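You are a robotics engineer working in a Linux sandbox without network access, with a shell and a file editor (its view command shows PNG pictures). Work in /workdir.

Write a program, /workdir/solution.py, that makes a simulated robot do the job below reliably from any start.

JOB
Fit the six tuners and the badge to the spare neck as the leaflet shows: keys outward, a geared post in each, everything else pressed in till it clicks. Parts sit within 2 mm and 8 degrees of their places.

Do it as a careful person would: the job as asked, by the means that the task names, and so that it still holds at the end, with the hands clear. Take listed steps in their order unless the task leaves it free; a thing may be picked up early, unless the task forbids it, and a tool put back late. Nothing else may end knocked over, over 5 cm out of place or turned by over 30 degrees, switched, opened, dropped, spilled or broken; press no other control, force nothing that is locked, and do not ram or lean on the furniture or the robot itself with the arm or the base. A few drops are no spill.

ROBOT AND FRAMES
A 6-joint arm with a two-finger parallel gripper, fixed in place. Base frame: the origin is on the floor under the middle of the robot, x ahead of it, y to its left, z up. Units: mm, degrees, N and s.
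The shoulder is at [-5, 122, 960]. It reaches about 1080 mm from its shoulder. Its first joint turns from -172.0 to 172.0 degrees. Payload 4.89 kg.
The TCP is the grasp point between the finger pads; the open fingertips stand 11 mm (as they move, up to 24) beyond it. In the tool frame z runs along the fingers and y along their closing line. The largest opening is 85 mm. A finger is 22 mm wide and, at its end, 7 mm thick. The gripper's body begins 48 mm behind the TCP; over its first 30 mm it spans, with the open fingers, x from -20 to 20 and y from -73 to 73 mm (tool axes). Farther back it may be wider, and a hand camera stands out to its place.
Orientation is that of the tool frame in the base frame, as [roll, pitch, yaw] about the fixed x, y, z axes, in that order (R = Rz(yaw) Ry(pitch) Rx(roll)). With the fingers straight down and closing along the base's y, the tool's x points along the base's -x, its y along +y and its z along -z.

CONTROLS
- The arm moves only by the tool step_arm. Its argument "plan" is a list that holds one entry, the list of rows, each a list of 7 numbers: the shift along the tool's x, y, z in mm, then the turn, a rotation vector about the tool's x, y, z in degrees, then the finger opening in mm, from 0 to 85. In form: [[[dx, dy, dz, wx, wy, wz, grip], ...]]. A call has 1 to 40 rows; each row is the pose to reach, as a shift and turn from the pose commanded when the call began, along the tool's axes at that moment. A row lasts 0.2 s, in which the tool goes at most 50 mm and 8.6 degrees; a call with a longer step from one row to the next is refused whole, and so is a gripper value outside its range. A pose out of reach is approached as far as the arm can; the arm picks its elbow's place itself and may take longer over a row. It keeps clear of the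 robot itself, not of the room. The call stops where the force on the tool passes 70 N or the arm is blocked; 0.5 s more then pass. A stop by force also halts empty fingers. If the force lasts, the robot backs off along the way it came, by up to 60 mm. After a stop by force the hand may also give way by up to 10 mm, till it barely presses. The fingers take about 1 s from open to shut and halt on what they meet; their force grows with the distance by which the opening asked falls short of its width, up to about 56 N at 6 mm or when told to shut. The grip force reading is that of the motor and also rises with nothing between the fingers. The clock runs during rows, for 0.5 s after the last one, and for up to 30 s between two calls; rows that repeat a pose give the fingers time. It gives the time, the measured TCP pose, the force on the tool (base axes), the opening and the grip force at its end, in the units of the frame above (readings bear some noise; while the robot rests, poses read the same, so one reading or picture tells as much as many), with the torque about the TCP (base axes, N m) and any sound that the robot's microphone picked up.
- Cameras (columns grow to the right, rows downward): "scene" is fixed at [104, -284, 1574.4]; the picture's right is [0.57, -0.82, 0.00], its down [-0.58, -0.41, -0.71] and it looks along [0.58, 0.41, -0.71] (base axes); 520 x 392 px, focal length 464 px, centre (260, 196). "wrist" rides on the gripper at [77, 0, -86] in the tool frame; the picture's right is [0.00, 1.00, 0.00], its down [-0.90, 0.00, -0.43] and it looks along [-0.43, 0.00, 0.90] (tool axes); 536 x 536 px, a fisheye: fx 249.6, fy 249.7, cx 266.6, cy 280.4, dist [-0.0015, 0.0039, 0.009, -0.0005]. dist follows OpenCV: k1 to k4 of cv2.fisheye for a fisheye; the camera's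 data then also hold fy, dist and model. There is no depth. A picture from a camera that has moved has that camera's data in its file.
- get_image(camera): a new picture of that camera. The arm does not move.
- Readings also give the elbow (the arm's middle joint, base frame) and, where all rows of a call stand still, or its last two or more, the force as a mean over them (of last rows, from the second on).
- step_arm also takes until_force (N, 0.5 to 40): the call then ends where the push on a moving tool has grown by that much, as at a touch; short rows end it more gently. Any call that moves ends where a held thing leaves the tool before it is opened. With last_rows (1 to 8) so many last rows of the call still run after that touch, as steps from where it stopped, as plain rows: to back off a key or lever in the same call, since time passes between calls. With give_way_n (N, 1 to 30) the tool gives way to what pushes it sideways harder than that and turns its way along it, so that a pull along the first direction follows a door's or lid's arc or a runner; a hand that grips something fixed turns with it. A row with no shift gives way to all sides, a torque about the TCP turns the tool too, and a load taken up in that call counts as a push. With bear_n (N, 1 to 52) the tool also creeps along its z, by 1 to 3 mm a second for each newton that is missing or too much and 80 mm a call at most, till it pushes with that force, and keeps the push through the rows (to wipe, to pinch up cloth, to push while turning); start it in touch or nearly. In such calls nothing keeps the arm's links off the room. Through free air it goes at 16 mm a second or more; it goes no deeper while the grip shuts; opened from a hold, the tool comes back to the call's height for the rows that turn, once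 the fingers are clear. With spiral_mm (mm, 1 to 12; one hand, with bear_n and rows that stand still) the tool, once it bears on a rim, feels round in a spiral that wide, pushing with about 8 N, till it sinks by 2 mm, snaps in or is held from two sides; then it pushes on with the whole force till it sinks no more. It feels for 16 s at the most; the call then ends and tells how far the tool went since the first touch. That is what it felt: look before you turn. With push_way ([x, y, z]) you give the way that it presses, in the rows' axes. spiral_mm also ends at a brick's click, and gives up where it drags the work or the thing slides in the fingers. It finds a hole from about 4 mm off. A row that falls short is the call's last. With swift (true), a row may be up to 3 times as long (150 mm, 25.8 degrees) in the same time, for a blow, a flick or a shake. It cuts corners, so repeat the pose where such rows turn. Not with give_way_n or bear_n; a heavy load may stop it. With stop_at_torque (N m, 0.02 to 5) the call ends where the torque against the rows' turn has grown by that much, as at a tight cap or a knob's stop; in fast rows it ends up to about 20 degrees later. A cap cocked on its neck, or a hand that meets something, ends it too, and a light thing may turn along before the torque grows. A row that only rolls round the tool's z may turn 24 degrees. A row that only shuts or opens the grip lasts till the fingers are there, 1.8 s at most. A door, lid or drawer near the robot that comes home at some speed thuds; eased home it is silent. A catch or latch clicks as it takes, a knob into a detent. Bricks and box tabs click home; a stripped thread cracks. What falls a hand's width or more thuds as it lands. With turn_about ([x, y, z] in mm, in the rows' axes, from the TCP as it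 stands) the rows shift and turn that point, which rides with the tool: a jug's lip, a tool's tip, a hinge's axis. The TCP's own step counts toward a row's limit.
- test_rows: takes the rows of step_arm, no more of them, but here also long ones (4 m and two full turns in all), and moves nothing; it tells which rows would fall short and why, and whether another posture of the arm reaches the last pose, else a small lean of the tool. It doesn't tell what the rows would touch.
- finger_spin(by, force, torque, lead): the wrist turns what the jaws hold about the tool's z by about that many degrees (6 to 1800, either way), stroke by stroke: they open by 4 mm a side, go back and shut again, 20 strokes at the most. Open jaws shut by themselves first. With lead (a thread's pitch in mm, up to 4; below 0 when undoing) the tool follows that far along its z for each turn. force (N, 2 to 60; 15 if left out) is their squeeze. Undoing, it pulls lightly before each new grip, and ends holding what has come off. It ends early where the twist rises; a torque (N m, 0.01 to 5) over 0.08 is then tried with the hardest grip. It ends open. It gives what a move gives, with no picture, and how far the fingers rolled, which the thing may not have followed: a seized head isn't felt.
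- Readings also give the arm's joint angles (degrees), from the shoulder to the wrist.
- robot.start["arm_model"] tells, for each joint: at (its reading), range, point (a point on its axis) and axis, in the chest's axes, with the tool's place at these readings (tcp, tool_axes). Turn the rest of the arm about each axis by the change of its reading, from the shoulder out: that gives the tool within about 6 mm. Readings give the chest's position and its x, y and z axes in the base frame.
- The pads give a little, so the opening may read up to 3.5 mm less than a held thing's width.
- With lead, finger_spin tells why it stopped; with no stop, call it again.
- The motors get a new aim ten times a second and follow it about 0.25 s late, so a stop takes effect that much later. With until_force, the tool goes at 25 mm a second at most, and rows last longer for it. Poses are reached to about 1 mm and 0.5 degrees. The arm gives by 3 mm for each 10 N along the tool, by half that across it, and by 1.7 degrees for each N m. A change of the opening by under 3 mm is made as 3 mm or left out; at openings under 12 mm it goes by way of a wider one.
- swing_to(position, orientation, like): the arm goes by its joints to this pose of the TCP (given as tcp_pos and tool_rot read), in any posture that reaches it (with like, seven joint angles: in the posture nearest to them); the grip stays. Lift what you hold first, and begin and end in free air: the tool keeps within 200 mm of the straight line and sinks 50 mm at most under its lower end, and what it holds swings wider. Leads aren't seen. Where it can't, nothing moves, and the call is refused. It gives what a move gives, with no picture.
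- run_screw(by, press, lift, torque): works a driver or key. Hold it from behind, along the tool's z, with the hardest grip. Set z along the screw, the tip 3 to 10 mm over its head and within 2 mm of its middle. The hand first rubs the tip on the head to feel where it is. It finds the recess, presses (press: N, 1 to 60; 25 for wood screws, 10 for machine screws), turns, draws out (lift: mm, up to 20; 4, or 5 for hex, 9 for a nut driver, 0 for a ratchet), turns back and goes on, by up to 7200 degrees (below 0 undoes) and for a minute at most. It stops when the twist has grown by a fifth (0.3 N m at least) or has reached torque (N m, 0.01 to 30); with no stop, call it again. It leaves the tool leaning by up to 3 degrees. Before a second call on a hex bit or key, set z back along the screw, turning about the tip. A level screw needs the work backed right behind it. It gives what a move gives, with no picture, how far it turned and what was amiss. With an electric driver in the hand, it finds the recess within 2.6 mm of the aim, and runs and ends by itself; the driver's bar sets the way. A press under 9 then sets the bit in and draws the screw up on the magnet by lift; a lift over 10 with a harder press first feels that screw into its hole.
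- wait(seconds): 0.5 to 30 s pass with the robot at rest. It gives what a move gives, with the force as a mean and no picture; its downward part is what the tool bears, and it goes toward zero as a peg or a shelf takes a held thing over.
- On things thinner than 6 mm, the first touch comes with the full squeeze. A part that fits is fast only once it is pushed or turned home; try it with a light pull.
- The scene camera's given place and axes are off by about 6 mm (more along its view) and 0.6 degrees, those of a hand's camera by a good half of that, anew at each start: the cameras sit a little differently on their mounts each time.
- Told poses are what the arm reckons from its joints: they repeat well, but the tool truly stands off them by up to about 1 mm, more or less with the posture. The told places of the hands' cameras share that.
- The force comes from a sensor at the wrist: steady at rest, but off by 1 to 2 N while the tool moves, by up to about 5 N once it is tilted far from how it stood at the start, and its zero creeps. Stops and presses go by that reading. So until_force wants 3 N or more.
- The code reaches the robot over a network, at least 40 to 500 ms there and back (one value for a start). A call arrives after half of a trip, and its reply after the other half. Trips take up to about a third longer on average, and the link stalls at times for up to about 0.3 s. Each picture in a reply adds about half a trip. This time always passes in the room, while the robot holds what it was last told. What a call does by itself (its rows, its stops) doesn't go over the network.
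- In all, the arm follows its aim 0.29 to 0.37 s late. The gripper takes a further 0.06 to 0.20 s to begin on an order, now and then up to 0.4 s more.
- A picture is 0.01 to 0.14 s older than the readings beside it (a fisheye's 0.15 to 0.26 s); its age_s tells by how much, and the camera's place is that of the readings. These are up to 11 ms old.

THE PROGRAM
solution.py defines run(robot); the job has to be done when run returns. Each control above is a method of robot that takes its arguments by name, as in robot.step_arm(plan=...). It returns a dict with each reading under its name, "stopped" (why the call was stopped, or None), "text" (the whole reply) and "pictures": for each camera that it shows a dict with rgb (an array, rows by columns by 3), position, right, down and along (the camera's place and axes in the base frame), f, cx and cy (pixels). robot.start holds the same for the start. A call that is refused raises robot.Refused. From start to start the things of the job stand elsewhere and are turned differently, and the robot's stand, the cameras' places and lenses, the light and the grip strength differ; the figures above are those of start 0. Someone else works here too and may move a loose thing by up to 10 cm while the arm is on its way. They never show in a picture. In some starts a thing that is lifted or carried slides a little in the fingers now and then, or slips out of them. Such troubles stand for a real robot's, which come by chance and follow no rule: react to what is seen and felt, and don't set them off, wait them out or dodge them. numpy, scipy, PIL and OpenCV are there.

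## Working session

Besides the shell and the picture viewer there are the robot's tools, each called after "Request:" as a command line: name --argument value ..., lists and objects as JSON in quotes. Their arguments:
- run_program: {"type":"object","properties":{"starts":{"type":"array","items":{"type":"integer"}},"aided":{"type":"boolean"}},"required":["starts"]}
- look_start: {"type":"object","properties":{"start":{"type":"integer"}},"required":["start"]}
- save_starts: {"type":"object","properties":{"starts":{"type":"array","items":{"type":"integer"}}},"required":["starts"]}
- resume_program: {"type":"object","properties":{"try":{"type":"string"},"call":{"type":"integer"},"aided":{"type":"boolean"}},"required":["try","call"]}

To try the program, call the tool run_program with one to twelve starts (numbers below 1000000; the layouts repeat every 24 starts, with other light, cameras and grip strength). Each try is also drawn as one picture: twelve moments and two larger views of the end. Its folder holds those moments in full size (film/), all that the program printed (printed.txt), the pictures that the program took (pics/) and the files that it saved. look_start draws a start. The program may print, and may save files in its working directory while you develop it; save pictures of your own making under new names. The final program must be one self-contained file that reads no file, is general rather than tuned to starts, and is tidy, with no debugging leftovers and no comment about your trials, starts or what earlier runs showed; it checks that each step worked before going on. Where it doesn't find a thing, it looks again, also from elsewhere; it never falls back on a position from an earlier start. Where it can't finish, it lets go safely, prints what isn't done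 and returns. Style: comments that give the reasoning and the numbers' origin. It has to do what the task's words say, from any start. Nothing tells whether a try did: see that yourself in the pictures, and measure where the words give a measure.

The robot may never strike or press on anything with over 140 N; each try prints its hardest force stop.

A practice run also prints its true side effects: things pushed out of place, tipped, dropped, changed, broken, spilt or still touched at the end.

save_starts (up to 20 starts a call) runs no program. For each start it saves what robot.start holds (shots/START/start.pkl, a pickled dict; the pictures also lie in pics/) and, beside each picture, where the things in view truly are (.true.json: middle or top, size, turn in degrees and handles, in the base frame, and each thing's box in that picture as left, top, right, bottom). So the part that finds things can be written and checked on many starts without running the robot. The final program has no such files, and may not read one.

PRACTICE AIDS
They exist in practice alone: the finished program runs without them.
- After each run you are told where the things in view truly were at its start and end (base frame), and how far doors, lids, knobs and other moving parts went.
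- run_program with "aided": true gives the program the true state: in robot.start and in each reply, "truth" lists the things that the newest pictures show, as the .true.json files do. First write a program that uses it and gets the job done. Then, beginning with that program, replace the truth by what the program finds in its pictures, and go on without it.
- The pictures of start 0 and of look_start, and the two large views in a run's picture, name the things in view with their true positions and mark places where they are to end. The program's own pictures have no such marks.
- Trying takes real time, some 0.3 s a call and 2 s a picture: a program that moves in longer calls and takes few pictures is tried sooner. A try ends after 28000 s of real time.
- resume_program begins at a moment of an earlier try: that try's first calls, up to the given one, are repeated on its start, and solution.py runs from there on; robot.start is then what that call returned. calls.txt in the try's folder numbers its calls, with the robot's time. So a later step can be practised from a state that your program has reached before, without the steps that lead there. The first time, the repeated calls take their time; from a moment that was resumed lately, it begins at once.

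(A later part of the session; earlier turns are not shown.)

```bash
cd /workdir; cat src/00_header.py src/10_base.py src/20_shapes.py src/25_things.py
```

```text
"""Fit six tuners, their posts and caps, and a badge to a guitar neck, in the leaflet's order.

The hand's camera is calibrated on the holes in the neck's head, and then surveys the bench.
Things are found by matching the edges of simple models to its pictures. Each part is looked
at closely, gripped so that it comes upright over its seat, and pressed in until it clicks.
Whatever slips or has been moved is searched for and taken up again, however it lies.
"""
import copy
import dataclasses
import functools
import itertools
import re

import cv2
import numpy as np
from scipy import ndimage
from scipy.linalg import block_diag, eigvalsh
from scipy.optimize import least_squares
from scipy.spatial import ConvexHull, KDTree
from scipy.spatial.transform import Rotation

EX, EY, EZ = np.eye(3)


# ---------------------------------------------------------------- geometry
# Poses are 4 x 4 matrices; most helpers also take stacks of them.

def unit(v):
    v = np.asarray(v, float)
    return v / np.maximum(np.linalg.norm(v, axis=-1, keepdims=True), 1e-12)


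def turn(vector):
    """Rotation matrix of a rotation vector in degrees."""
    return Rotation.from_rotvec(vector, degrees=True).as_matrix()


def turn_of(matrix):
    return Rotation.from_matrix(matrix).as_rotvec(degrees=True)


def angle(a, b):
    return np.degrees(np.arccos(np.clip((unit(a) * unit(b)).sum(-1), -1, 1)))


def swing(a, b):
    """The least rotation that takes direction a to direction b."""
    axis = np.cross(a, b)
    if np.linalg.norm(axis) < 1e-9:
        axis = np.cross(a, EX if abs(a[0]) < 0.5 else EY)
    return turn(unit(axis) * angle(a, b))


def pose(place=(0, 0, 0), axes=np.eye(3)):
    place, axes = np.asarray(place, float), np.asarray(axes, float)
    out = np.zeros(np.broadcast_shapes(place.shape[:-1], axes.shape[:-2]) + (4, 4))
    out[..., :3, :3], out[..., :3, 3], out[..., 3, 3] = axes, place, 1
    return out


def flat_pose(x, y, z, yaw=0.0):
    return pose((x, y, z), turn(EZ * yaw))


def yaw_of(frame):
    return np.degrees(np.arctan2(frame[1, 0], frame[0, 0]))


def inverse(frame):
    axes = np.swapaxes(frame[..., :3, :3], -1, -2)
    return pose(-(axes @ frame[..., :3, 3:])[..., 0], axes)


def carry(frame, points):
    """Points given in a frame (or in each of a stack of frames), as seen from outside."""
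    points = np.asarray(points, float)
    if frame.ndim == 2:
        return points @ frame[:3, :3].T + frame[:3, 3]
    return points @ np.swapaxes(frame[..., :3, :3], -1, -2) + frame[..., None, :3, 3]


def shifted(frame, by):
    out = frame.copy()
    out[..., :3, 3] += by
    return out


def nudged(frame, step):
    """The frame shifted by step[:3] (mm) and turned about its origin by step[3:] (degrees)."""
    return pose(frame[:3, 3] + step[:3], turn(step[3:]) @ frame[:3, :3])


def tool_pose(place, yaw=0.0, tilt=0.0):
    """Fingers down, the camera behind them as seen along yaw, the tips swung ahead by tilt."""
    return pose(place, turn(EZ * yaw) @ turn(-EY * tilt) @ np.diag([-1.0, 1.0, -1.0]))


SPINS = pose(axes=turn(EZ * np.arange(0, 360, 15)[:, None]))


def spread(count):
    """Evenly spread directions (a Fibonacci spiral on the sphere)."""
    z = 1 - (2 * np.arange(count) + 1) / count
    around = np.arange(count) * np.pi * (3 - 5 ** 0.5)
    return np.c_[np.sqrt(1 - z * z) * np.cos(around), np.sqrt(1 - z * z) * np.sin(around), z]


def blocks(rows, size):
    """The rows in blocks, so that the arrays worked out from them stay small."""
    return [rows[k:k + size] for k in range(0, len(rows), size)]


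def lattice(*axes):
    return np.stack(np.meshgrid(*axes, indexing="ij"), -1).reshape(-1, len(axes)).astype(float)


# ---------------------------------------------------------------- shapes

class Solid:
    """A disc (section: radius) or convex polygon (section: corners), drawn out along a frame's z."""

    def __init__(self, section, low, high, frame=np.eye(4)):
        self.low, self.high, self.frame, self.back = low, high, frame, inverse(frame)
        self.round = np.isscalar(section)
        if self.round:
            self.radius = section
        else:
            corners = np.array(section, float)
            hull = ConvexHull(corners)
            self.corners, self.planes = corners[hull.vertices], hull.equations

    def placed(self, frame):
        moved = copy.copy(self)
        moved.frame = frame @ self.frame
        moved.back = inverse(moved.frame)
        return moved

    def distance(self, points):
        """Signed distance, never too large."""
        p = carry(self.back, points)
        side = (np.hypot(p[..., 0], p[..., 1]) - self.radius if self.round
                else (p[..., :2] @ self.planes[:, :2].T + self.planes[:, 2]).max(-1))
        end = np.maximum(self.low - p[..., 2], p[..., 2] - self.high)
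        return np.where((side > 0) & (end > 0), np.hypot(side, end), np.maximum(side, end))

    def hides(self, points, eye, skin=0.2):
        """Whether the lines from the points to the eye pass through it, deeper than the skin."""
        p = carry(self.back, points)
        ray = carry(self.back, eye) - p + 1e-7
        a, b = (self.low + skin - p[:, 2]) / ray[:, 2], (self.high - skin - p[:, 2]) / ray[:, 2]
        enter, leave = np.maximum(np.minimum(a, b), 0), np.minimum(np.maximum(a, b), 1)
        if self.round:
            square = (ray[:, :2] ** 2).sum(1)
            middle = -(p[:, :2] * ray[:, :2]).sum(1) / square
            half = middle ** 2 - ((p[:, :2] ** 2).sum(1) - (self.radius - skin) ** 2) / square
            half = np.sqrt(np.maximum(half, 0))
            return np.maximum(enter, middle - half) < np.minimum(leave, middle + half)
        rate = ray[:, :2] @ self.planes[:, :2].T
        cross = -(p[:, :2] @ self.planes[:, :2].T + self.planes[:, 2] + skin) / rate
        return (np.maximum(enter, np.where(rate < 0, cross, 0).max(1))
                < np.minimum(leave, np.where(rate > 0, cross, 1).min(1)))

    def rim(self, spacing):
        """Points round the section, with their tangents."""
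        if self.round:
            around = np.linspace(0, 2 * np.pi, max(int(6.3 * self.radius / spacing), 8), endpoint=False)
            spokes = np.c_[np.cos(around), np.sin(around), 0 * around]
            return self.radius * spokes, np.cross(EZ, spokes)
        corners = np.c_[self.corners, np.zeros(len(self.corners))]
        sides = [line(a, b, spacing) for a, b in zip(corners, np.roll(corners, -1, 0))]
        return [np.vstack(column) for column in zip(*sides)]

    def edges(self, eye, spacing):
        """Points on its edges and, if it is round, on its outline from the eye, with tangents."""
        points, tangents = self.rim(spacing)
        pieces = [(points + EZ * z, tangents) for z in {self.low, self.high}]
        if self.high > self.low:
            if self.round:
                x, y, _ = carry(self.back, eye)
                off = np.arccos(min(self.radius / max(np.hypot(x, y), 1e-9), 1))
                sides = np.arctan2(y, x) + np.array([off, -off])
                feet = self.radius * np.c_[np.cos(sides), np.sin(sides)]
            else:
                feet = self.corners
            pieces += [line((*foot, self.low), (*foot, self.high), spacing) for foot in feet]
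        points, tangents = (np.vstack(column) for column in zip(*pieces))
        return carry(self.frame, points), tangents @ self.frame[:3, :3].T

    def surface(self, spacing):
        """Points all over it, the corners among them."""
        rim = self.rim(spacing)[0]
        if not self.round:
            rim = np.vstack([rim, np.c_[self.corners, np.zeros(len(self.corners))]])
        levels = np.linspace(self.low, self.high, int(np.ceil((self.high - self.low) / spacing)) + 1)
        spans = [np.arange(a + spacing * 0.7, b, spacing) for a, b in zip(rim.min(0)[:2], rim.max(0)[:2])]
        ends = carry(self.frame, lattice(*spans, [self.low, self.high]))
        return np.vstack([carry(self.frame, rim + EZ * z) for z in levels] + [ends[self.distance(ends) < 0.01]])


def line(start, end, spacing):
    start, end = np.array(start, float), np.array(end, float)
    count = max(round(np.linalg.norm(end - start) / spacing), 1)
    share = (np.arange(count)[:, None] + 0.5) / count
    return start + share * (end - start), np.tile(unit(end - start), (count, 1))


class Stroke:
    """A straight edge on its own."""

    def __init__(self, start, end):
        self.ends = start, end

    def edges(self, eye, spacing):
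        return line(*self.ends, spacing)


def rod(radius, low, high, x=0.0, y=0.0):
    return Solid(radius, low, high, pose((x, y, 0)))


def ring(radius, z, x=0.0, y=0.0):
    return rod(radius, z, z, x, y)


def box(xs, ys, zs):
    return Solid(lattice(xs, ys), *zs)


def side_profile(corners, low, high):
    """A polygon in (y, z), drawn out along x."""
    return Solid(corners, low, high, pose(axes=np.array([EY, EZ, EX]).T))


def leaning_profile(corners, low, high):
    """A polygon in (z, x), drawn out along y."""
    return Solid(corners, low, high, pose(axes=np.array([EZ, EX, EY]).T))


def mirrored(corners):
    return [(side * x, y) for x, y in corners for side in (1, -1)]


class Shape:
    """Solids, and marks such as the rims of holes. Unseen solids only take up room."""

    def __init__(self, solids, marks=(), spacing=1.6, unseen=()):
        self.drawn, self.solids = [*solids, *marks], [*solids, *unseen]
        self.spacing = spacing

    def distance(self, points):
        return np.min([solid.distance(points) for solid in self.solids], 0)

    def hides(self, points, eye):
        return np.any([solid.hides(points, eye) for solid in self.solids], 0)

    def outline(self, eye):
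        """Points on the edges that an eye at this place sees, with their tangents."""
        points, tangents = (np.vstack(column) for column in
                            zip(*(solid.edges(eye, self.spacing) for solid in self.drawn)))
        shown = ~self.hides(points, eye) & (abs((tangents * unit(eye - points)).sum(1)) < 0.95)
        return points[shown], tangents[shown]

    def surface(self):
        points = np.vstack([solid.surface(1.5 * self.spacing) for solid in self.solids])
        return points[self.distance(points) > -0.01]

    def hull(self):
        return self.surface[ConvexHull(self.surface).vertices]

    def bounds(self):
        return np.array([self.surface.min(0), self.surface.max(0)])

    @property
    def middle(self):
        return self.bounds.mean(0)


def fingertip(opening):
    """How far the tips stand beyond the TCP: they swing on links 57.5 mm long."""
    return np.sqrt(57.5 ** 2 - (opening / 2 - 5.7) ** 2) - 33


@functools.cache
def hand(opening):
    """The gripper and camera in the tool frame: the given sizes, and outlines taken from pictures."""
    gap, tip = opening / 2, fingertip(opening)
    fingers, links = [], []
    for side in (1, -1):
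        def profile(corners, half):
            return side_profile([(side * y, z) for y, z in corners], -half, half)

        fingers += [profile(lattice([gap, gap + 7], [tip - 38, tip]), 11),
                    profile([(gap + 7, tip - 3), (gap + 13, tip - 8), (gap + 15, tip - 38), (gap + 7, tip - 38)], 7.5)]
        links += [profile([(gap, tip - 38), (gap + 15, tip - 30), (gap + 32, tip - 45), (gap + 30, tip - 58),
                           (gap, tip - 50)], 14),
                  profile([(gap + 2, tip - 41), (gap + 16, tip - 44), (min(gap + 36, 73), tip - 58), (73, -66),
                           (70, -85), (4, -85), (4, -60)], 20)]
    body = [box((-20, 20), (-38, 38), (-80, -48)), rod(43, -200, -75), box((-56, -28), (-28, 28), (-150, -78)),
            box((30, 104), (-22, 22), (-135, -90)), box((62, 104), (-22, 22), (-90, -77))]
    return Shape(fingers, spacing=2.0), Shape(links, spacing=5.0), Shape(body, spacing=8.0)


# ---------------------------------------------------------------- the things of the job
# All sizes were measured in close pictures from several sides.

class Kind(Shape):
    """A kind of part. Its z is the axis it is fitted along; z = 0 is the face that rests on its seat.

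    Its first solid is the round wall by which it is fitted, the second its stem, if it has one. lead is how far
    it travels inside its seat. ups tells which of its directions points up in each way it can lie on a level face,
    right side up first. Only a keyed part has a right way round.
    """

    def __init__(self, name, solids, marks, lead, ups, keyed=False):
        super().__init__(solids, marks)
        self.name, self.wall, self.lead = name, solids[0], lead
        self.pivot = EZ * (self.wall.low + self.wall.high) / 2
        self.ups, self.keyed = unit(ups), keyed
        # A tuner that leans on something may have any direction up; 100 of them are 20 degrees apart.
        self.all_ups = np.vstack([self.ups, spread(100)]) if keyed else self.ups
        self.spins = SPINS[:1] if keyed else SPINS  # the turns that leave it looking the same

    def lying(self, up):
        """Its frames all the way round with this direction up, on z = 0, the middle over the origin."""
        # 7.5 degrees move no point of a part by more than twice the blur of an edge.
        yaws = np.arange(0, 360, 7.5 if self.keyed or abs(up[2]) < 0.999 else 360)
        axes = turn(EZ * yaws[:, None]) @ swing(up, EZ)
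        places = -axes @ self.middle
        places[:, 2] = -(self.hull @ up).min()
        return pose(places, axes)


KEY = [(3.9, 25.5), (10.8, 33.3), (6.85, 42.9)]  # half width, y


def tuner(name, side):
    """The key points along y. A bass tuner (side 1) has its barrel at -x and its locating tab at +x."""
    barrel = pose((-11.5 * side, 0, 5), turn(-90 * EX))
    key = [(x - 11.5 * side, y) for x, y in mirrored(KEY)]
    solids = [rod(9.1, 0, 14.7), rod(4.8, -9.7, 0), Solid(4, -6.5, 17.4, barrel), Solid(2, 17.4, 25.5, barrel),
              Solid(key, 2.25, 7.75), rod(3.6, 0, 2.5, 12.1 * side, -4), rod(1.3, -4, 0, 12.1 * side, -4)]
    # The faces of its convex hull on which it balances.
    ups = np.array([(0.72, 0.13, 0.68), (0.33, -0.14, 0.93), (0.07, -0.27, 0.96), (-0.69, -0.35, 0.64),
                    (0.98, 0.17, 0), (0.73, 0.18, -0.66), (-0.88, -0.34, -0.33), (0.03, -0.18, -0.98)]) * (side, 1, 1)
    return Kind(name, solids, [ring(6.8, 14.7)], 10, ups, keyed=True)


TREBLE, BASS = tuner("treble tuner", -1), tuner("bass tuner", 1)
POST = Kind("post", [rod(6.5, 0, 9), rod(3, -36, 0)], [], 36, [EZ, (1, 0, 0.09), -EZ])
CAP = Kind("cap", [rod(11.2, -5, 3)], [ring(9.2, -5)], 5, [EZ, -EZ, EX])
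BADGE = Kind("badge", [rod(11, 0, 6.3), rod(5.8, -6.7, 0)], [ring(7.3, 6.6)], 7, [EZ, (0.79, 0, 0.61), -EZ, EX])
KINDS = TREBLE, BASS, POST, CAP, BADGE  # in the leaflet's order

# The neck's frame: on the bench, under the middle of the six bores, x away from the robot, y to the heel.
HEAD_TOP = 49
BORES = lattice([22, -22], [-44.1, 0, 44.1], [HEAD_TOP])
BADGE_HOLE = np.array([0, -83.1, HEAD_TOP])
NECK_OUTLINE = [(0, -108), (25, -100), (43, -84), (39, 0), (41, 66), (22, 95), (28, 535)]  # half width, y
HEAD_HOLES = Shape([], [ring(4.7, z, x, y) for x, y, z in BORES] + [ring(6, HEAD_TOP, *BADGE_HOLE[:2])]
                   + [ring(1.55, z, x - 4 * np.sign(x), y + 12) for x, y, z in BORES],
                   spacing=1.3, unseen=[box((-40, 40), (-90, 60), (40, 48))])
# The head on its prop, the half-round back, and the two clamps that hold it off the bench.
NECK = Shape([Solid(mirrored(NECK_OUTLINE[:6]), 33, HEAD_TOP), box((-20, 20), (-105, -70), (0, 34))]
             + [leaning_profile([(z, x * half) for x, z in mirrored([(1, 18), (1, 32), (0.8, 41), (0.45, 47)])], *ys)
                for half, ys in ((24, (80, 210)), (25.5, (210, 330)), (27, (330, 440)), (29, (440, 537)))]
             + [solid for y in (150, 420) for solid in
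                (box((-45, 45), (y - 18, y + 18), (0, 20)), box((-44, 44), (y - 10, y + 10), (45, 53)),
                 rod(4.5, 0, 56, -36, y), rod(4.5, 0, 56, 36, y))], spacing=4.0)


class Holder(Shape):
    """A loose wooden holder; sockets tells where each kind of part may stand in it."""

    def __init__(self, solids, marks, sockets, unseen=()):
        super().__init__(solids, marks, 3.0, unseen)
        self.sockets = sockets


TRAY_HOLES = lattice([0], np.arange(-125, 126, 50), [20])
RACK_ROW = np.arange(-107.5, 108, 43)
TRAY = Holder([box((-48, 48), (-155, 155), (0, 20))], [ring(4.75, z, x, y) for x, y, z in TRAY_HOLES],
              {TREBLE: TRAY_HOLES, BASS: TRAY_HOLES})
RACK = Holder([box((-130, 130), (7, 48), (0, 40)), box((-130, 130), (-48, 7), (0, 11))],
              [ring(3.3, 40, x, 28) for x in RACK_ROW],
              {POST: lattice(RACK_ROW, [28], [40]), CAP: lattice(RACK_ROW, [-24.5], [24])},
              [rod(5, 11, 24, x, -24.5) for x in RACK_ROW])
BLOCK = Holder([box((-22.5, 22.5), (-22.5, 22.5), (0, 14))], [ring(6, 14)], {BADGE: np.array([[0.0, 0, 14]])})
# The leaflet is an A3 tent card. It is found by its foot, the only part that every view shows.
LEAFLET = Shape([], [Stroke((0, -211, 0), (0, 211, 0))] + [Stroke((0, y, 0), (28, y, 60)) for y in (-211, 211)],
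                4.0, [leaning_profile([(0, 0), (272, 127), (0, 218)], -211, 211)])
# What the hand must stay out of: the bench itself, the drum sampler with its leads and its sign
# beside the neck's tip, the walls behind and to the left, and the cupboard in that corner.
EDGE = -268
BENCH_TOP = box((EDGE, 425), (-1000, 690), (-40, 0))
SURROUNDINGS = Shape([
    box((-42, 104), (-700, -422), (0, 80)),
    leaning_profile([(-40, 128), (76, 124), (345, 280), (338, 312), (-40, 312)], -700, -271),
    box((440, 600), (-1000, 900), (-700, 1500)), box((-1500, 600), (685, 900), (-700, 1500)),
    box((-1500, -415), (490, 900), (-700, 1500))], spacing=60.0)


def seats(kind):
    """Where the parts of a kind belong, in the neck's frame. The keys point outward."""
    if kind is BADGE:
        return [pose(BADGE_HOLE)]
    if kind.keyed:
        side = 1 if kind is TREBLE else -1
        return [flat_pose(*bore, -90 * side) for bore in BORES if bore[0] * side > 0]
    # A post's gear lies on the cup's floor, a cap on its rim.
    return [pose(bore + EZ * (5.7 if kind is POST else 14.9)) for bore in BORES]
```

```bash
cd /workdir; cat src/30_view.py src/40_matching.py
```

```text
# ---------------------------------------------------------------- pictures

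WAYS = 8
FAINT = 0.08  # log contrast per pixel that counts as half an edge; grain and noise give about 0.03


def sample(image, pixels):
    """Bilinear values of an image at an array of (column, row) places; 0 outside."""
    flat = np.asarray(pixels, np.float32).reshape(-1, 2)
    count = len(flat)
    # cv2.remap wants a map of under 32767 on each side.
    width = 4096 if count > 4096 else max(count, 1)
    grid = np.zeros((max(-(-count // width), 1) * width, 2), np.float32)
    grid[:count] = flat
    values = cv2.remap(image, grid.reshape(-1, width, 2), None, cv2.INTER_LINEAR)
    return values.reshape((-1,) + image.shape[2:])[:count].reshape(np.shape(pixels)[:-1] + image.shape[2:])


class View:
    """One picture, with its camera's pose (x right, y down, z along the view)."""

    def __init__(self, picture, camera=None, tool=None, opening=85.0):
        self.rgb = np.asarray(picture["rgb"])[..., :3]
        self.focal = np.array([picture["f"], picture.get("fy", picture["f"])], float)
        self.centre = np.array([picture["cx"], picture["cy"]], float)
        self.dist = np.array(picture["dist"]) if picture.get("model") == "fisheye" else None
        self.camera = told_camera(picture) if camera is None else camera
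        self.tool, self.opening = tool, opening
        # Logarithms make contrasts the same in sun and in shade; the offset
        # keeps the grain of dark pixels from looking like edges.
        self.log = cv2.GaussianBlur(np.log(self.rgb.astype(np.float32) + 20), (0, 0), 0.7)

    @property
    def eye(self):
        return self.camera[:3, 3]

    def project(self, points, camera=None):
        camera = self.camera if camera is None else camera
        local = (np.asarray(points, float) - camera[:3, 3]) @ camera[:3, :3]
        if self.dist is None:
            scale = 1 / np.maximum(local[..., 2], 1e-3)
        else:
            radius = np.maximum(np.hypot(local[..., 0], local[..., 1]), 1e-9)
            theta = np.minimum(np.arctan2(radius, local[..., 2]), 1.8)
            scale = theta * np.polyval([*self.dist[::-1], 1], theta ** 2) / radius
        return self.centre + self.focal * local[..., :2] * scale[..., None]

    def usable(self):
        """1 where the picture shows the room, 0 behind the hand and outside the lens's circle."""
        mask = np.zeros(self.rgb.shape[:2], np.uint8)
        mask[3:-3, 3:-3] = 1
        if self.tool is not None:
            mask *= np.hypot(*(np.indices(mask.shape)[::-1].T - self.centre).T) < 1.14 * self.focal[0]
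            fingers, links, body = hand(round(self.opening))
            for solid in fingers.solids + links.solids + body.solids[:1]:
                pixels = self.project(carry(self.tool, solid.surface(8.0)))
                cv2.fillConvexPoly(mask, cv2.convexHull(np.rint(pixels).astype(np.int32)), 0)
        return cv2.erode(mask, np.ones((5, 5), np.uint8))

    def shows(self, points):
        return sample(self.usable, self.project(points)) > 0

    def edges(self):
        """Per pixel, the squared contrast as a vector at twice the angle of the edge's normal."""
        x, y = (cv2.Sobel(self.log, -1, *way, ksize=1) / 2 for way in ((1, 0), (0, 1)))
        return np.dstack([(x * x - y * y).sum(2), 2 * (x * y).sum(2)])

    def layers(self):
        """How clearly an edge runs each of WAYS ways, in bytes. Clutter that runs all ways cancels."""
        size = np.hypot(self.edges[..., 0], self.edges[..., 1]) + 1e-9
        ways = np.arange(WAYS) * 2 * np.pi / WAYS
        along = np.maximum(self.edges @ np.float32([np.cos(ways), np.sin(ways)]) / size[..., None], 0) ** 2
        layers = cv2.dilate(along * (size / (size + FAINT ** 2) * self.usable)[..., None], np.ones((3, 3)))
        layers -= 0.7 * cv2.blur(layers.mean(2), (9, 9))[..., None]
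        return np.uint8(np.clip(100 + 150 * layers, 0, 255))

    def busy(self):
        """How densely strong edges run in more than one way, as they do on a tuner."""
        size = np.hypot(self.edges[..., 0], self.edges[..., 1])[..., None]
        weight = self.usable[..., None] / (size + 4 * FAINT ** 2)
        mean = cv2.GaussianBlur(np.dstack([size, self.edges]) * weight, (0, 0), 6)
        return mean[..., 0] - np.hypot(mean[..., 1], mean[..., 2])

    def redness(self):
        """Crimson is well over 0, gold under 0, wood and grey near 0, in warm or cold light."""
        return self.log[..., 0] - 2 * self.log[..., 1] + self.log[..., 2]


def told_camera(picture):
    axes = np.array([picture["right"], picture["down"], picture["along"]], float).T
    return pose(picture["position"], Rotation.from_matrix(axes).as_matrix())


# ---------------------------------------------------------------- matching shapes to pictures
# Polished brass and chrome mirror the room, so colours tell little. Their edges stay put.

SIGHTS = spread(600)
SIGHT_TREE = KDTree(SIGHTS)
LEVEL = 8, 8, 0.1, 0.01, 0.01, 5  # the slack of a thing that stands flat on the bench


def nearest_sight(directions):
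    return SIGHT_TREE.query(unit(directions))[1]


@functools.cache
def sketch(shape, sight):
    """A fixed number of outline points and tangents, as seen from one of SIGHTS."""
    drawn = np.hstack(shape.outline(shape.middle + 250 * SIGHTS[sight]))
    if not len(drawn):
        drawn = np.r_[shape.middle, EX][None]
    return drawn[np.linspace(0, len(drawn) - 1, 110).astype(int)]


def normals_in(view, points, tangents):
    pixels = view.project(points)
    along = unit(view.project(points + 0.05 * tangents) - pixels)
    return pixels, along[..., ::-1] * (1, -1)


def search(shape, frames, views, reach, step=1.3):
    """Score each frame at all level shifts up to reach. Returns (score, frame) for each.

    A picture is laid out on the level plane through the shape, where a shift of the shape is
    nearly a shift of its outline. So one outline serves for all shifts.
    """
    cells = int(np.ceil(reach / step))
    span = 2 * cells + 1
    total = np.zeros((len(frames), span, span), np.float32)
    for view in views:
        toward = carry(inverse(frames), view.eye[None])[:, 0] - shape.middle
        drawn = np.array([sketch(shape, sight) for sight in nearest_sight(toward)])
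        points = carry(frames, drawn[..., :3])
        normals = normals_in(view, points, drawn[..., 3:] @ np.swapaxes(frames[:, :3, :3], 1, 2))[1]
        ways = np.rint(np.arctan2(normals[..., 1], normals[..., 0]) * WAYS / np.pi).astype(int) % WAYS
        rays, level = points - view.eye, np.median(points[..., 2])
        spots = view.eye[:2] + rays[..., :2] * (level - view.eye[2]) / np.minimum(rays[..., 2:], -30)
        spots = np.rint(spots / step).astype(int)
        low, high = spots.min((0, 1)), spots.max((0, 1))
        xs, ys = (np.arange(a - cells, b + cells + 1) * step for a, b in zip(low, high))
        pixels = view.project(lattice(xs, ys, [level])).reshape(len(xs), len(ys), 2)
        pixels = np.clip(pixels, 0, np.array(view.rgb.shape[1::-1]) - 1)
        plane = np.ascontiguousarray(np.moveaxis(sample(view.layers, pixels), 2, 0))
        windows = np.lib.stride_tricks.sliding_window_view(plane, (span, span), (1, 2))
        spots -= low
        for batch in blocks(np.arange(len(frames)), 100):
            total[batch] += windows[ways[batch], spots[batch, :, 0], spots[batch, :, 1]].sum(1, dtype=np.uint16)
    total = total.reshape(len(frames), -1)
    shifts = (np.c_[np.unravel_index(total.argmax(1), (span, span))] - cells) * step
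    scores = (total.max(1) / (len(views) * drawn.shape[1]) - 100) / 150
    return scores, shifted(frames, np.c_[shifts, np.zeros(len(frames))])


def hidden(points, eye, hiders):
    """Whether each point is behind one of these (shape, frame) pairs."""
    behind = np.zeros(np.shape(points)[:-1], bool)
    for shape, frame in hiders:
        back = inverse(frame)
        behind |= shape.hides(carry(back, points).reshape(-1, 3), carry(back, eye)).reshape(behind.shape)
    return behind


def measure_in(view, shape, frame, reach, hiders):
    """Look for an edge within reach pixels across each outline point that should be in sight.

    Returns the points, how their pixels move across the edge per mm, the edges' offsets in
    pixels, the edges' strengths from 0 to 1, and how many pixels of outline each point stands for.
    """
    points, tangents = shape.outline(carry(inverse(frame), view.eye))
    points, tangents = carry(frame, points), tangents @ frame[:3, :3].T
    shown = view.shows(points) & ~hidden(points, view.eye, hiders)
    points, tangents = points[shown], tangents[shown]
    pixels, normals = normals_in(view, points, tangents)
    lengths = np.linalg.norm(view.project(points + shape.spacing * tangents) - pixels, axis=1)
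    rates = ((view.project(points[:, None] + 0.1 * np.eye(3)) - pixels[:, None]) * normals[:, None]).sum(2) * 10
    steps = np.arange(-np.ceil(reach) - 1, np.ceil(reach) + 1.5)
    edges = sample(view.edges, pixels[:, None] + steps[:, None] * normals[:, None])
    double = np.c_[normals[:, 0] ** 2 - normals[:, 1] ** 2, 2 * normals.prod(1)]
    contrast = np.sqrt(np.maximum((edges * double[:, None]).sum(2), 0))
    before, here, after = contrast[:, :-2], contrast[:, 1:-1], contrast[:, 2:]
    offsets = steps[1:-1] + np.clip((after - before) / np.maximum(2 * (2 * here - before - after), 1e-6), -0.5, 0.5)
    strengths = ((here >= before) & (here > after)) * here ** 2 / (here ** 2 + FAINT ** 2)
    best = np.arange(len(points)), (strengths * np.exp(-(offsets / reach) ** 2)).argmax(1)
    return points, rates, offsets[best], strengths[best], lengths


def measure(shape, frame, views, reach, hiders):
    found = [measure_in(view, shape, frame, reach, hiders) for view in views]
    return [np.concatenate(column) for column in zip(*found)]


def support(shape, frame, views, hiders=()):
    """Pixels of outline that lie on edges, beyond the fifth that chance gives.

    Unlike a share, it tells a shaft that is drawn too short from the true one, and a cap's hollow side from its top.
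    """
    _, _, offsets, strengths, lengths = measure(shape, frame, views, 1.5, hiders)
    return lengths @ (strengths / (1 + offsets ** 4) - 0.2)


def swivelled(kind, frame, turns):
    """The frame turned about the middle of the part's round wall by each of these rotation vectors."""
    pivot = carry(frame, kind.pivot)
    return pose(pivot, turn(turns)) @ shifted(frame, -pivot)


def clarity(shape, frame, views, hiders=()):
    """The share of the outline that lies on edges, taken across the direction in which it is least.

    So the two parallel edges of a lead or a board do not pass for a shaft.
    """
    _, rates, offsets, strengths, _ = measure(shape, frame, views, 1.5, hiders)
    across = unit(rates)[:, :2]
    # The three points added keep a shape that hardly shows from scoring.
    return eigvalsh(across.T * strengths / (1 + offsets ** 4) @ across, across.T @ across + 3 * np.eye(2))[0]


def refine(shape, frame, views, reaches=(3, 3, 2, 2, 1.5), hiders=(), slack=(5, 5, 5, 10, 10, 10), axes=np.eye(6)):
    """Draw the shape's outline onto the edges by Gauss-Newton steps. Returns (clarity, frame).

    slack is how far the first guess may be off, in mm and degrees along and about these axes.
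    """
    prior = axes @ np.diag(1 / np.square(slack, dtype=float)) @ axes.T
    centred, moved = frame @ pose(shape.middle), np.zeros(6)
    for reach in reaches:
        points, rates, offsets, strengths, _ = measure(shape, frame, views, reach, hiders)
        slopes = np.c_[rates, np.radians(np.cross(points - centred[:3, 3], rates))]
        weighted = slopes.T * strengths / (1 + (offsets / (0.5 * reach)) ** 2)
        step = np.linalg.solve(weighted @ slopes + prior, weighted @ offsets - prior @ moved)
        centred, moved = nudged(centred, step), moved + step
        frame = centred @ pose(-shape.middle)
    return clarity(shape, frame, views, hiders), frame
```

```bash
cd /workdir; cat src/50_arm.py src/55_neck.py
```

```text
# ---------------------------------------------------------------- the arm

class Setback(Exception):
    """A step did not work out. The job goes on once the hand is free and has looked again."""


class Linkage:
    """Closed-form inverse kinematics, with the lengths read from the robot's own model."""

    def __init__(self, start):
        model = start["arm_model"]
        chest = pose(start["chest position"], np.array(start["chest axes"], float).T)
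        turning = [i for i, axis in enumerate(model["axis"]) if np.any(axis)]
        base, shoulder, elbow, wrist1, wrist2, _ = carry(chest, np.array(model["point"])[turning])
        across = chest[:3, :3] @ model["axis"][turning[1]]
        tcp = carry(chest, model["tcp"])
        along = chest[:3, :3] @ model["tool_axes"][2]
        self.base = np.array([base[0], base[1], shoulder[2]])
        self.upper = np.linalg.norm(np.cross(elbow - shoulder, across))
        self.fore = np.linalg.norm(np.cross(wrist1 - elbow, across))
        self.side = (wrist2 - base) @ across
        self.hand = (tcp - wrist2) @ along
        self.link = np.linalg.norm(tcp - self.hand * along - wrist2)
        self.limits = np.array(model["range"], float)[turning]

    def wrist(self, place, along):
        """The wrist's centre, the first joint's angle, and the shoulder's and fifth joint's axes."""
        centre = place - self.hand * along
        offset = centre - self.base
        first = np.arctan2(offset[..., 1], offset[..., 0]) - np.arcsin(
            np.clip(self.side / np.hypot(offset[..., 0], offset[..., 1]), -1, 1))
        across = np.stack([-np.sin(first), np.cos(first), 0 * first], -1)
        return centre, first, across, unit(np.cross(along, across))

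    def solve(self, tools):
        """Joint angles (elbow up), whether they are in range, and points along the links."""
        x, along = tools[..., :3, 0], tools[..., :3, 2]
        centre, first, across, fifth = self.wrist(tools[..., :3, 3], along)
        out = np.cross(across, EZ)
        wrist2 = centre - self.link * fifth
        ahead, up = ((wrist2 - self.base) * out).sum(-1), wrist2[..., 2] - self.base[2]
        bend = np.arccos(np.clip((ahead ** 2 + up ** 2 - self.upper ** 2 - self.fore ** 2)
                                 / (2 * self.upper * self.fore), -1, 1))
        lean = np.arctan2(ahead, up) - np.arctan2(self.fore * np.sin(bend),
                                                  self.upper + self.fore * np.cos(bend))
        fourth = lean + bend + np.arctan2(fifth[..., 2], (fifth * out).sum(-1))
        roll = np.arctan2((np.cross(x, fifth) * along).sum(-1), -(x * fifth).sum(-1))
        joints = np.degrees(np.stack(
            [first, lean, bend, fourth, np.radians(angle(along, across)), roll], -1))
        # Spare travel for corrections; a nearly straight elbow or wrist cannot follow them.
        fine = ((joints > self.limits[:, 0] + 6) & (joints < self.limits[:, 1] - 6)).all(-1)
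        fine &= (joints[..., 2] > 16) & (abs(joints[..., 4] - 90) < 65)
        elbow = self.base + self.upper * (np.sin(lean)[..., None] * out + np.cos(lean)[..., None] * EZ)
        wrist1 = wrist2 - self.side * across
        links = np.stack([centre, centre - 35 * along, centre + 50 * along, wrist2, wrist2 - 35 * fifth,
                          wrist1, wrist1 - 25 * across]
                         + [wrist1 + (elbow - wrist1) * k for k in (0.2, 0.4, 0.6, 0.8, 1.0)], -2)
        return joints, fine, links

    def path(self, start, goal, pace):
        """Poses along the straight line to goal, at most pace mm and 8 degrees apart.

        The last joint's angle is interpolated, so the hand never tries to turn through its stop.
        """
        rolls = [self.solve(tool)[0][5] for tool in (start, goal)]
        tilt = turn_of(swing(start[:3, 2], goal[:3, 2]))
        count = max(int(np.ceil(np.linalg.norm(goal[:3, 3] - start[:3, 3]) / pace)), 1)
        while True:
            share = np.arange(count + 1)[:, None] / count
            place = start[:3, 3] + share * (goal[:3, 3] - start[:3, 3])
            along = turn(share * tilt) @ start[:3, 2]
            fifth = self.wrist(place, along)[3]
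            roll = np.radians(rolls[0] + share * (rolls[1] - rolls[0]))
            x = -fifth * np.cos(roll) - np.cross(along, fifth) * np.sin(roll)
            tools = pose(place, np.stack([x, np.cross(along, x), along], -1))
            steps = turn_of((inverse(tools[:-1]) @ tools[1:])[:, :3, :3])
            if np.linalg.norm(steps, axis=1).max() <= 8:
                return tools[1:]
            count += 1


class Arm:
    """The robot's controls in terms of base-frame poses."""

    def __init__(self, robot):
        self.robot = robot
        self.linkage = Linkage(robot.start)
        self.reading = robot.start
        self.aim = self.tool
        self.opening = float(np.clip(self.width, 0, 85))
        self.mount = inverse(self.tool) @ told_camera(robot.start["pictures"]["wrist"])
        self.clicks = 0       # how many fits have been heard to click home, less those that have popped out again
        self.clicked = False  # whether the part that is being fitted is among them

    @property
    def tool(self):
        return pose(self.reading["tcp_pos"],
                    Rotation.from_euler("xyz", self.reading["tool_rot"], degrees=True).as_matrix())

    @property
    def width(self):
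        return self.reading["grip_width"]

    def call(self, control, **arguments):
        """Use a control, and count what was heard meanwhile."""
        try:
            reply = control(**arguments)
        except self.robot.Refused as refusal:
            raise Setback(f"the robot refused: {refusal}") from refusal
        for sound in re.findall("snap|click|pop", "".join(re.findall("heard: .*", reply["text"]))):
            self.clicked = sound != "pop"
            self.clicks += 1 if self.clicked else -1
        return reply

    def send(self, tools, **options):
        """One call through these poses. Returns why it stopped early, or None."""
        steps = inverse(self.aim) @ np.asarray(tools)
        rows = np.c_[steps[:, :3, 3], turn_of(steps[:, :3, :3]), np.full(len(steps), self.opening)]
        self.reading = self.call(self.robot.step_arm, plan=[rows.tolist()], **options)
        stopped = self.reading["stopped"]
        # Rows count from the commanded pose, which is not told. After a stop or a push it has to be taken from
        # the measured one; else drawing it half way there averages out the 0.5 mm of scatter.
        place = self.tool[:3, 3]
        if not (stopped or options) and np.linalg.norm(place - tools[-1][:3, 3]) < 2.5:
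            place = (place + tools[-1][:3, 3]) / 2
        self.aim = pose(place, self.tool[:3, :3])
        return stopped

    def move(self, *goals, pace=40.0, **options):
        """Go through the goals on straight lines. Returns why it stopped early, or None."""
        tools, start = [], self.aim
        for goal in goals:
            tools.extend(self.linkage.path(start, goal, pace))
            start = goal
        # The arm lags by up to 0.37 s; with the repeated row it is at rest for a picture.
        tools.append(tools[-1])
        while tools:
            # A rotation vector is only clear under half a turn.
            turns = np.linalg.norm(turn_of(self.aim[:3, :3].T @ np.array(tools)[:40, :3, :3]), axis=1)
            count = int(np.argmax(turns > 165)) or len(turns)
            stopped = self.send(tools[:count], **options)
            if stopped:
                return stopped
            tools = tools[count:]
        return None

    def grip(self, opening):
        self.opening = float(opening)
        return self.send([self.aim] * 2)

    def look(self):
        picture = self.call(self.robot.get_image, camera="wrist")["pictures"]["wrist"]
        return View(picture, self.tool @ self.mount, self.tool, self.width)


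# ---------------------------------------------------------------- finding the neck

BENCH_HEIGHT = 740  # a first guess; the calibration measures it


def find_neck(views):
    """Match the neck's outline to what is crimson. Returns (contrast to its surroundings, frame)."""
    cell = 5
    xs, ys = np.arange(0, 1300, cell), np.arange(-1000, 1100, cell)
    grid = lattice(xs, ys, [BENCH_HEIGHT + 45]).reshape(len(xs), len(ys), 3)
    # Wood reads under 0.25 in redness, the lacquer over 0.6.
    red = np.mean([np.clip((sample(view.redness, view.project(grid)) - 0.25) / 0.35, 0, 1) for view in views], 0)
    outline = np.array(NECK_OUTLINE + [(-x, y) for x, y in NECK_OUTLINE[::-1]])
    matches = []
    for yaw in range(-90, 91, 2):
        corners = outline @ turn(EZ * yaw)[:2, :2].T / cell
        origin = 7 - np.floor(corners.min(0)).astype(int)
        inside = np.zeros(np.ceil(corners.max(0)).astype(int) + origin + 8, np.uint8)
        cv2.fillPoly(inside, [np.rint((corners + origin)[:, ::-1] * 16).astype(np.int32)], 1, shift=4)
        around = cv2.dilate(inside, np.ones((11, 11))) - inside
        contrast = cv2.filter2D(red, -1, inside / inside.sum() - around / around.sum(),
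                                anchor=origin[::-1].tolist(), borderType=cv2.BORDER_CONSTANT)
        i, j = np.unravel_index(contrast.argmax(), contrast.shape)
        matches.append((contrast[i, j], flat_pose(xs[i], ys[j], BENCH_HEIGHT, yaw)))
    return max(matches, key=lambda match: match[0])


def find_holes(guess, view, reach):
    """The neck's frame as the holes in its head show in one view. Returns (score, frame)."""
    frames = guess @ np.array([flat_pose(0, 0, 0, yaw) for yaw in range(-5, 6)])
    scores, frames = search(HEAD_HOLES, frames, [view], reach)
    return refine(HEAD_HOLES, frames[scores.argmax()], [view], slack=(5, 5, 5, 1, 1, 3))


def calibrate(views, neck, mount):
    """Solve for the neck's frame and the camera's mount together, from views all round the head.

    Returns (neck, mount), or None if the views do not agree. The views get the new mount.
    """
    holes = np.vstack([BORES, BADGE_HOLE])

    def unpack(step):
        return nudged(neck, np.r_[step[:3], 0, 0, step[3]]), nudged(mount, step[4:])

    def errors(step):
        new_neck, new_mount = unpack(step)
        return np.concatenate([(view.project(carry(new_neck, holes), view.tool @ new_mount) - pixels).ravel()
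                               for view, pixels in sightings])

    # The told mount puts the holes up to 15 mm off; the second pass mends views that took a wrong hole.
    for reach in (18, 4):
        found = [(view, *find_holes(neck, view, reach)) for view in views]
        sightings = [(view, view.project(carry(frame, holes))) for view, score, frame in found if score > 0.3]
        if len(sightings) < 5:
            return None
        solution = least_squares(errors, np.zeros(10), loss="cauchy", f_scale=0.5)
        neck, mount = unpack(solution.x)
        for view in views:
            view.camera = view.tool @ mount
    return (neck, mount) if np.median(abs(solution.fun)) < 0.6 else None
```

```bash
cd /workdir; cat src/60_bench.py
```

```text
# ---------------------------------------------------------------- what stands where

# True parts have a clarity of 0.25 in poor light and 0.75 in good; stray edges seldom reach 0.3.
SEEN, CLEAR = 0.2, 0.3


@dataclasses.dataclass(eq=False)
class Thing:
    shape: Shape
    frame: np.ndarray
    score: float = 0.0

    @property
    def middle(self):
        return carry(self.frame, self.shape.middle)

    @property
    def top(self):
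        """A point just over it, which shows even when the rest is sunk in a hole."""
        return np.r_[self.middle[:2], carry(self.frame, self.shape.hull)[:, 2].max() + 1]

    def distance(self, points):
        return self.shape.distance(carry(inverse(self.frame), points))

    def overlaps(self, other):
        """Whether the two claim the same room, beyond touching."""
        if np.linalg.norm(self.middle - other.middle) > 60:
            return False
        gaps = [a.distance(carry(b.frame, b.shape.surface)) for a, b in ((self, other), (other, self))]
        return any((gap < 1).mean() > 0.2 or (gap < -1).mean() > 0.04 for gap in gaps)

    def solids(self):
        return [solid.placed(self.frame) for solid in self.shape.solids]

    def colour_match(self, views):
        """How far its colour bears out that it is what it seems, from 0 to 1. A tuner's edges need no help."""
        kind, middle = self.shape, self.middle
        if kind.keyed:
            return 1
        points, yellows, blues = kind.wall.surface(2.4), [], []
        for view in views:
            shown = points[~kind.hides(points, carry(inverse(self.frame), view.eye))]
            own, around = (np.median(sample(view.log, view.project(places)), 0) for places in
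                           (carry(self.frame, 0.8 * shown + 0.2 * kind.pivot), middle + 35 * SPINS[:, :3, 0]))
            yellows.append(own @ (-1, 2, -1))
            blues.append((own - around) @ (-1, 0, 1))
        # A cap reads 0.16 or more in yellow in any light, a gear and the pearl within 0.05 of grey.
        if kind is CAP:
            return np.median(yellows) > 0.11
        # Those two are about 0.25 bluer than the wood round them, except in glare or by the leaflet.
        return (abs(np.median(yellows)) < 0.11) * (1 if np.median(blues) > 0.08 else 0.7)


class Bench:
    """The neck, the holders and the parts, as last seen."""

    # Where to begin the search for each, in the neck's frame.
    USUAL = {TRAY: (-155, 200), RACK: (-55, -200), BLOCK: (-155, -60), LEAFLET: (175, 60)}

    def __init__(self, frame):
        self.frame = frame
        self.neck, self.surroundings = Thing(NECK, frame), Thing(SURROUNDINGS, frame)
        self.fixtures, self.loose, self.fitted = {}, [], []
        self.tried = []  # the places of the parts that have been tried, once for each try

    def local(self, points):
        return carry(inverse(self.frame), points)

    def parts(self, kind):
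        return [thing for thing in self.loose if thing.shape is kind]

    def vacant(self, kind):
        """The seats that still lack a part of this kind."""
        return [seat for seat in self.frame @ np.array(seats(kind))
                if not any(thing.shape is kind and np.allclose(thing.frame, seat) for thing in self.fitted)]

    def likely(self):
        """The loose parts without the doubtful spares: a kind has only as many as it has vacant seats."""
        return [thing for kind in KINDS
                for thing in sorted(self.parts(kind), key=lambda thing: -thing.score)[:len(self.vacant(kind))]]

    def lacks(self, kind):
        return sum(self.promise(thing) > CLEAR for thing in self.parts(kind)) < len(self.vacant(kind))

    def tries(self, thing):
        return sum(np.linalg.norm(thing.middle - place) < 10 for place in self.tried)

    def promise(self, thing):
        return thing.score - 0.3 * self.tries(thing)

    def hiders(self, near):
        things = [self.neck, *self.fixtures.values(), *self.fitted]
        return [(thing.shape, thing.frame) for thing in things if thing.distance(near) < 70]

    def best_views(self, views, point, count):
        """The nearest views that show this point, those blinded by glare last."""
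        hiders, around = self.hiders(point), point + 12 * np.array([EX, -EX, EY, -EY])
        near = [view for view in views if np.linalg.norm(view.eye - point) < 420 and view.shows(around).all()]
        near.sort(key=lambda view: np.linalg.norm(view.eye - point)
                  + 150 * (sample(view.rgb, view.project(around)).min() > 235))
        return list(itertools.islice((view for view in near if not hidden(point, view.eye, hiders)), count))

    def find_fixtures(self, views):
        """Find the holders and the leaflet. One that these views do not show is taken to be where it was."""
        found, self.fixtures = self.fixtures, {}
        for shape, usual in self.USUAL.items():
            tries = []
            for x, y in lattice([-80, 0, 80], [-80, 0, 80]) + usual:
                frames = self.frame @ np.array([flat_pose(x, y, 0, yaw) for yaw in np.arange(-24, 24.1, 1.5)])
                near = self.best_views(views, carry(self.frame, (x, y, 10)), 8)
                if near:
                    scores, frames = search(shape, frames, near, 42, 2.0)
                    tries.append((scores.max(), frames[scores.argmax()], near))
            fits = []
            for _, frame, near in sorted(tries, key=lambda one: -one[0])[:3]:
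                near = self.best_views(views, frame[:3, 3] + 10 * EZ, 8) or near
                scores, frames = search(shape, frame @ np.array([flat_pose(0, 0, 0, yaw) for yaw in range(-3, 4)]),
                                        near, 12)
                fits.append(refine(shape, frames[scores.argmax()], near, (5, 4, 3, 2, 2), slack=LEVEL))
            score, frame = max(fits, key=lambda one: one[0], default=(0, None))
            if score > 0.15:
                found[shape] = Thing(shape, frame, score)
        self.fixtures = found

    def fixtures_stand(self, views):
        """Whether the holders that these views show are still where they were."""
        near = [(thing, self.best_views(views, thing.frame[:3, 3] + 10 * EZ, 8)) for thing in self.fixtures.values()]
        return all(clarity(thing.shape, thing.frame, views) > 0.5 * thing.score
                   for thing, views in near if len(views) > 3 and thing.shape is not LEAFLET)

    def floors(self, spot):
        """The heights on which a part may lie near this spot of the bench."""
        heights = {0}
        for thing in (self.neck, *self.fixtures.values()):
            if thing.shape is not LEAFLET:
                for solid in thing.shape.solids[:2]:
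                    if solid.distance(carry(inverse(thing.frame), spot + EZ * solid.high)) < 12:
                        heights.add(solid.high)
        return sorted(heights)

    def sockets(self, kind):
        """Where a kind of part can stand in the holders."""
        return [carry(holder.frame, socket) for holder in self.fixtures.values()
                for socket in getattr(holder.shape, "sockets", {}).get(kind, ())]

    def in_socket(self, thing):
        """Whether it stands in a holder's socket, or in a seat."""
        places = self.sockets(thing.shape) + [seat[:3, 3] for seat in self.vacant(thing.shape)]
        return thing.frame[2, 2] > 0.9 and any(np.linalg.norm(place - thing.frame[:3, 3]) < 7 for place in places)

    def possible(self, thing):
        """Whether a part could be there: on the bench, borne by something, and not sunk into anything but a socket."""
        points = carry(thing.frame, thing.shape.surface)
        gaps = np.min([solid.distance(points) for solid in self.solids(but=self.loose)], 0)
        borne = min([gaps.min()] + [other.distance(points).min() for other in self.loose]) < 3
        # The fitted parts' places are known best, and their edges are apt to pass for other parts.
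        sunk = (gaps < -2).mean() > 0.1 or any((other.distance(points) < -1).mean() > 0.04 for other in self.fitted)
        return self.free(thing.middle) and (borne and not sunk or self.in_socket(thing))

    def free(self, spots):
        """Whether these spots lie on the bench, and outside the leaflet, the sign and the sampler."""
        big = [self.surroundings] + [t for t in self.fixtures.values() if t.shape is LEAFLET]
        return ((np.min([thing.distance(spots + 10 * EZ) for thing in big], 0) > -8)
                & (self.local(spots)[..., 0] > EDGE))

    def busy_spots(self, views, grid, wanted, count):
        total = weight = 1e-9
        points = grid + 12 * EZ
        for view in views:
            pixels = view.project(points)
            share = sample(view.usable, pixels) * (200 / np.linalg.norm(points - view.eye, axis=-1)) ** 6
            total, weight = total + share * np.log(sample(view.busy, pixels) + 0.02), weight + share
        busy = ndimage.gaussian_filter(np.exp(total / weight) * (weight > 0.01) * wanted, 3)
        peaks = (busy == ndimage.maximum_filter(busy, 7)) & (busy > 0.05)
        return grid[peaks][np.argsort(-busy[peaks])[:count]]

    def guesses(self, kind, views, spots, reach, ups):
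        """Coarse matches of a kind of part in the holders' sockets and lying near these spots."""
        lying = np.concatenate([kind.lying(up) for up in ups])
        upright = pose(axes=kind.lying(EZ)[:, :3, :3])
        trials = [(shifted(frames, spot + EZ * floor), reach)
                  for spot in spots for floor in self.floors(spot) for frames in blocks(lying, 400)]
        trials += [(shifted(upright, socket), 4) for socket in self.sockets(kind)
                   if (np.linalg.norm(spots - socket, axis=1) < reach + 50).any()]
        found = []
        for frames, reach in trials:
            near = self.best_views(views, Thing(kind, frames[0]).top, 4)
            if len(near) >= 2:
                scores, frames = search(kind, frames, near, reach)
                found += [Thing(kind, frames[k], scores[k]) for k in np.argsort(-scores)[:2]]
        return found

    def fit(self, thing, views):
        """The thing drawn onto the edges in the nearest views; its score is 0 if it is not there."""
        kind = thing.shape
        near = self.best_views(views, thing.top, 5)
        if len(near) < 2:
            return Thing(kind, thing.frame)
        # The outline of a disc, or of a post whose shaft is sunk, tells little about a tilt, and they seldom have any.
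        steady = kind in (CAP, BADGE) or kind is POST and self.in_socket(thing)
        # A coarse match may be 4 mm off, too far for the edges to draw it in.
        score, frame = refine(kind, search(kind, thing.frame[None], near, 5)[1][0], near, hiders=self.hiders(thing.middle),
                              slack=(4, 4, 0.4, 0.3, 0.3, 10) if steady else (4, 4, 2, 10, 10, 10))
        thing = Thing(kind, frame, score)
        if score > SEEN:
            thing.score *= self.possible(thing) and thing.colour_match(near)
        return thing

    def fit_lean(self, post, views):
        """A post may lean on its neighbours, and its faint shaft draws a fit over a few degrees only."""
        hiders = self.hiders(post.middle)
        turns = lattice(*[np.arange(-24, 25, 4)] * 2, [0]) @ post.frame[:3, :3].T
        frames = sorted(swivelled(POST, post.frame, turns), key=lambda frame: -support(POST, frame, views, hiders))
        fits = [self.fit(Thing(POST, frame), views) for frame in frames[:6]]
        return max(fits, key=lambda fit: support(POST, fit.frame, views, hiders))

    def identify(self, thing, views):
        """What lies near this thing's place in close views, or None: tuners of either hand, any way up."""
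        kind, spot = thing.shape, np.array([[*thing.middle[:2], self.frame[2, 3]]])
        if len(views) < 2:
            return None

        guesses = [max(self.guesses(rival, views, spot, 24, [up]), key=lambda one: one.score, default=thing)
                   for rival in ((TREBLE, BASS) if kind.keyed else (kind,)) for up in rival.all_ups]
        found = [self.fit(guess, views) for guess in [thing] + sorted(guesses, key=lambda one: -one.score)[:20]]
        best = max(found, key=lambda one: one.score)
        if kind is POST and not self.in_socket(best):
            found.append(self.fit_lean(best, views))
        # A tuner has so many edges that it is always clear, and that a wrong pose is often seen.
        found = [one for one in found if one.score > (CLEAR if kind.keyed else SEEN)
                 and np.linalg.norm(one.middle - thing.middle) < 40]
        hiders = self.hiders(thing.middle)
        return max(found, key=lambda one: support(one.shape, one.frame, views, hiders), default=None)

    def shows_seated(self, kind, seat, views):
        """Whether a part stands in this seat, home or just short of its click."""
        if not views:
            return False
        if kind is POST:
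            # Its gear lies flush in the cup, so only the colour tells it from the brass of an empty one.
            top = carry(seat, np.c_[spread(60)[:, :2] * 5, np.full(60, 9)])
            return np.mean([sample(view.redness, view.project(top)) > -0.1 for view in views]) > 0.8
        score, _ = refine(kind, shifted(seat, EZ), views, hiders=self.hiders(seat[:3, 3]),
                          slack=(0.02, 0.02, 0.5, 0.02, 0.02, 1))
        return score > CLEAR

    def best_fits(self, guesses, views, count):
        """Fit the best guesses, a few at most at each place."""
        chosen = []
        for guess in sorted(guesses, key=lambda thing: -thing.score):
            rivals = sum(np.linalg.norm(guess.middle - other.middle) < 10 for other in chosen)
            if len(chosen) < count and rivals < (3 if guess.shape.keyed else 2):
                chosen.append(guess)
        return [self.fit(guess, views) for guess in chosen]

    def admit(self, found):
        """Enter what was found in the list of loose parts, the clearest first, with two doubtful spares of a kind."""
        things, self.loose = sorted(self.loose + found, key=lambda thing: -thing.score), []
        for thing in things:
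            if thing.score > SEEN and not any(thing.overlaps(other) for other in self.loose + self.fitted):
                self.loose.append(thing)
        self.loose = [thing for kind in KINDS for thing in
                      sorted(self.parts(kind), key=self.promise, reverse=True)[:len(self.vacant(kind)) + 2]]

    def find_parts(self, views, kinds, centre=None, radius=np.inf, thorough=False):
        """Search the bench, or a round piece of it. Unless thorough, only for parts right side up."""
        xs, ys = np.arange(-270, 300, 3), np.arange(-420, 620, 3)
        grid = carry(self.frame, lattice(xs, ys, [0])).reshape(len(xs), len(ys), 3)
        wanted = self.free(grid)
        if centre is not None:
            wanted &= np.linalg.norm((grid - centre)[..., :2], axis=-1) < radius
        tiles = grid[6::13, 6::13][wanted[6::13, 6::13]]
        found = []
        for kind in kinds:
            if kind.keyed:
                spots = self.busy_spots(views, grid, wanted, 24)
                guesses = self.guesses(kind, views, spots, 24, kind.all_ups if thorough else kind.ups[:4])
            else:
                guesses = self.guesses(kind, views, tiles, 21, kind.ups[:None if thorough else 1])
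            found += self.best_fits(guesses, views, 60 if thorough else 30)
        self.admit(found)

    def solids(self, but=()):
        """All that the hand must keep clear of."""
        things = [self.neck, self.surroundings, *self.fixtures.values(), *self.fitted, *self.likely()]
        if LEAFLET not in self.fixtures:
            things += [Thing(LEAFLET, self.frame @ flat_pose(110, y, 0)) for y in (-40, 160)]
        return [BENCH_TOP.placed(self.frame)] + [s for thing in things if thing not in but for s in thing.solids]
```

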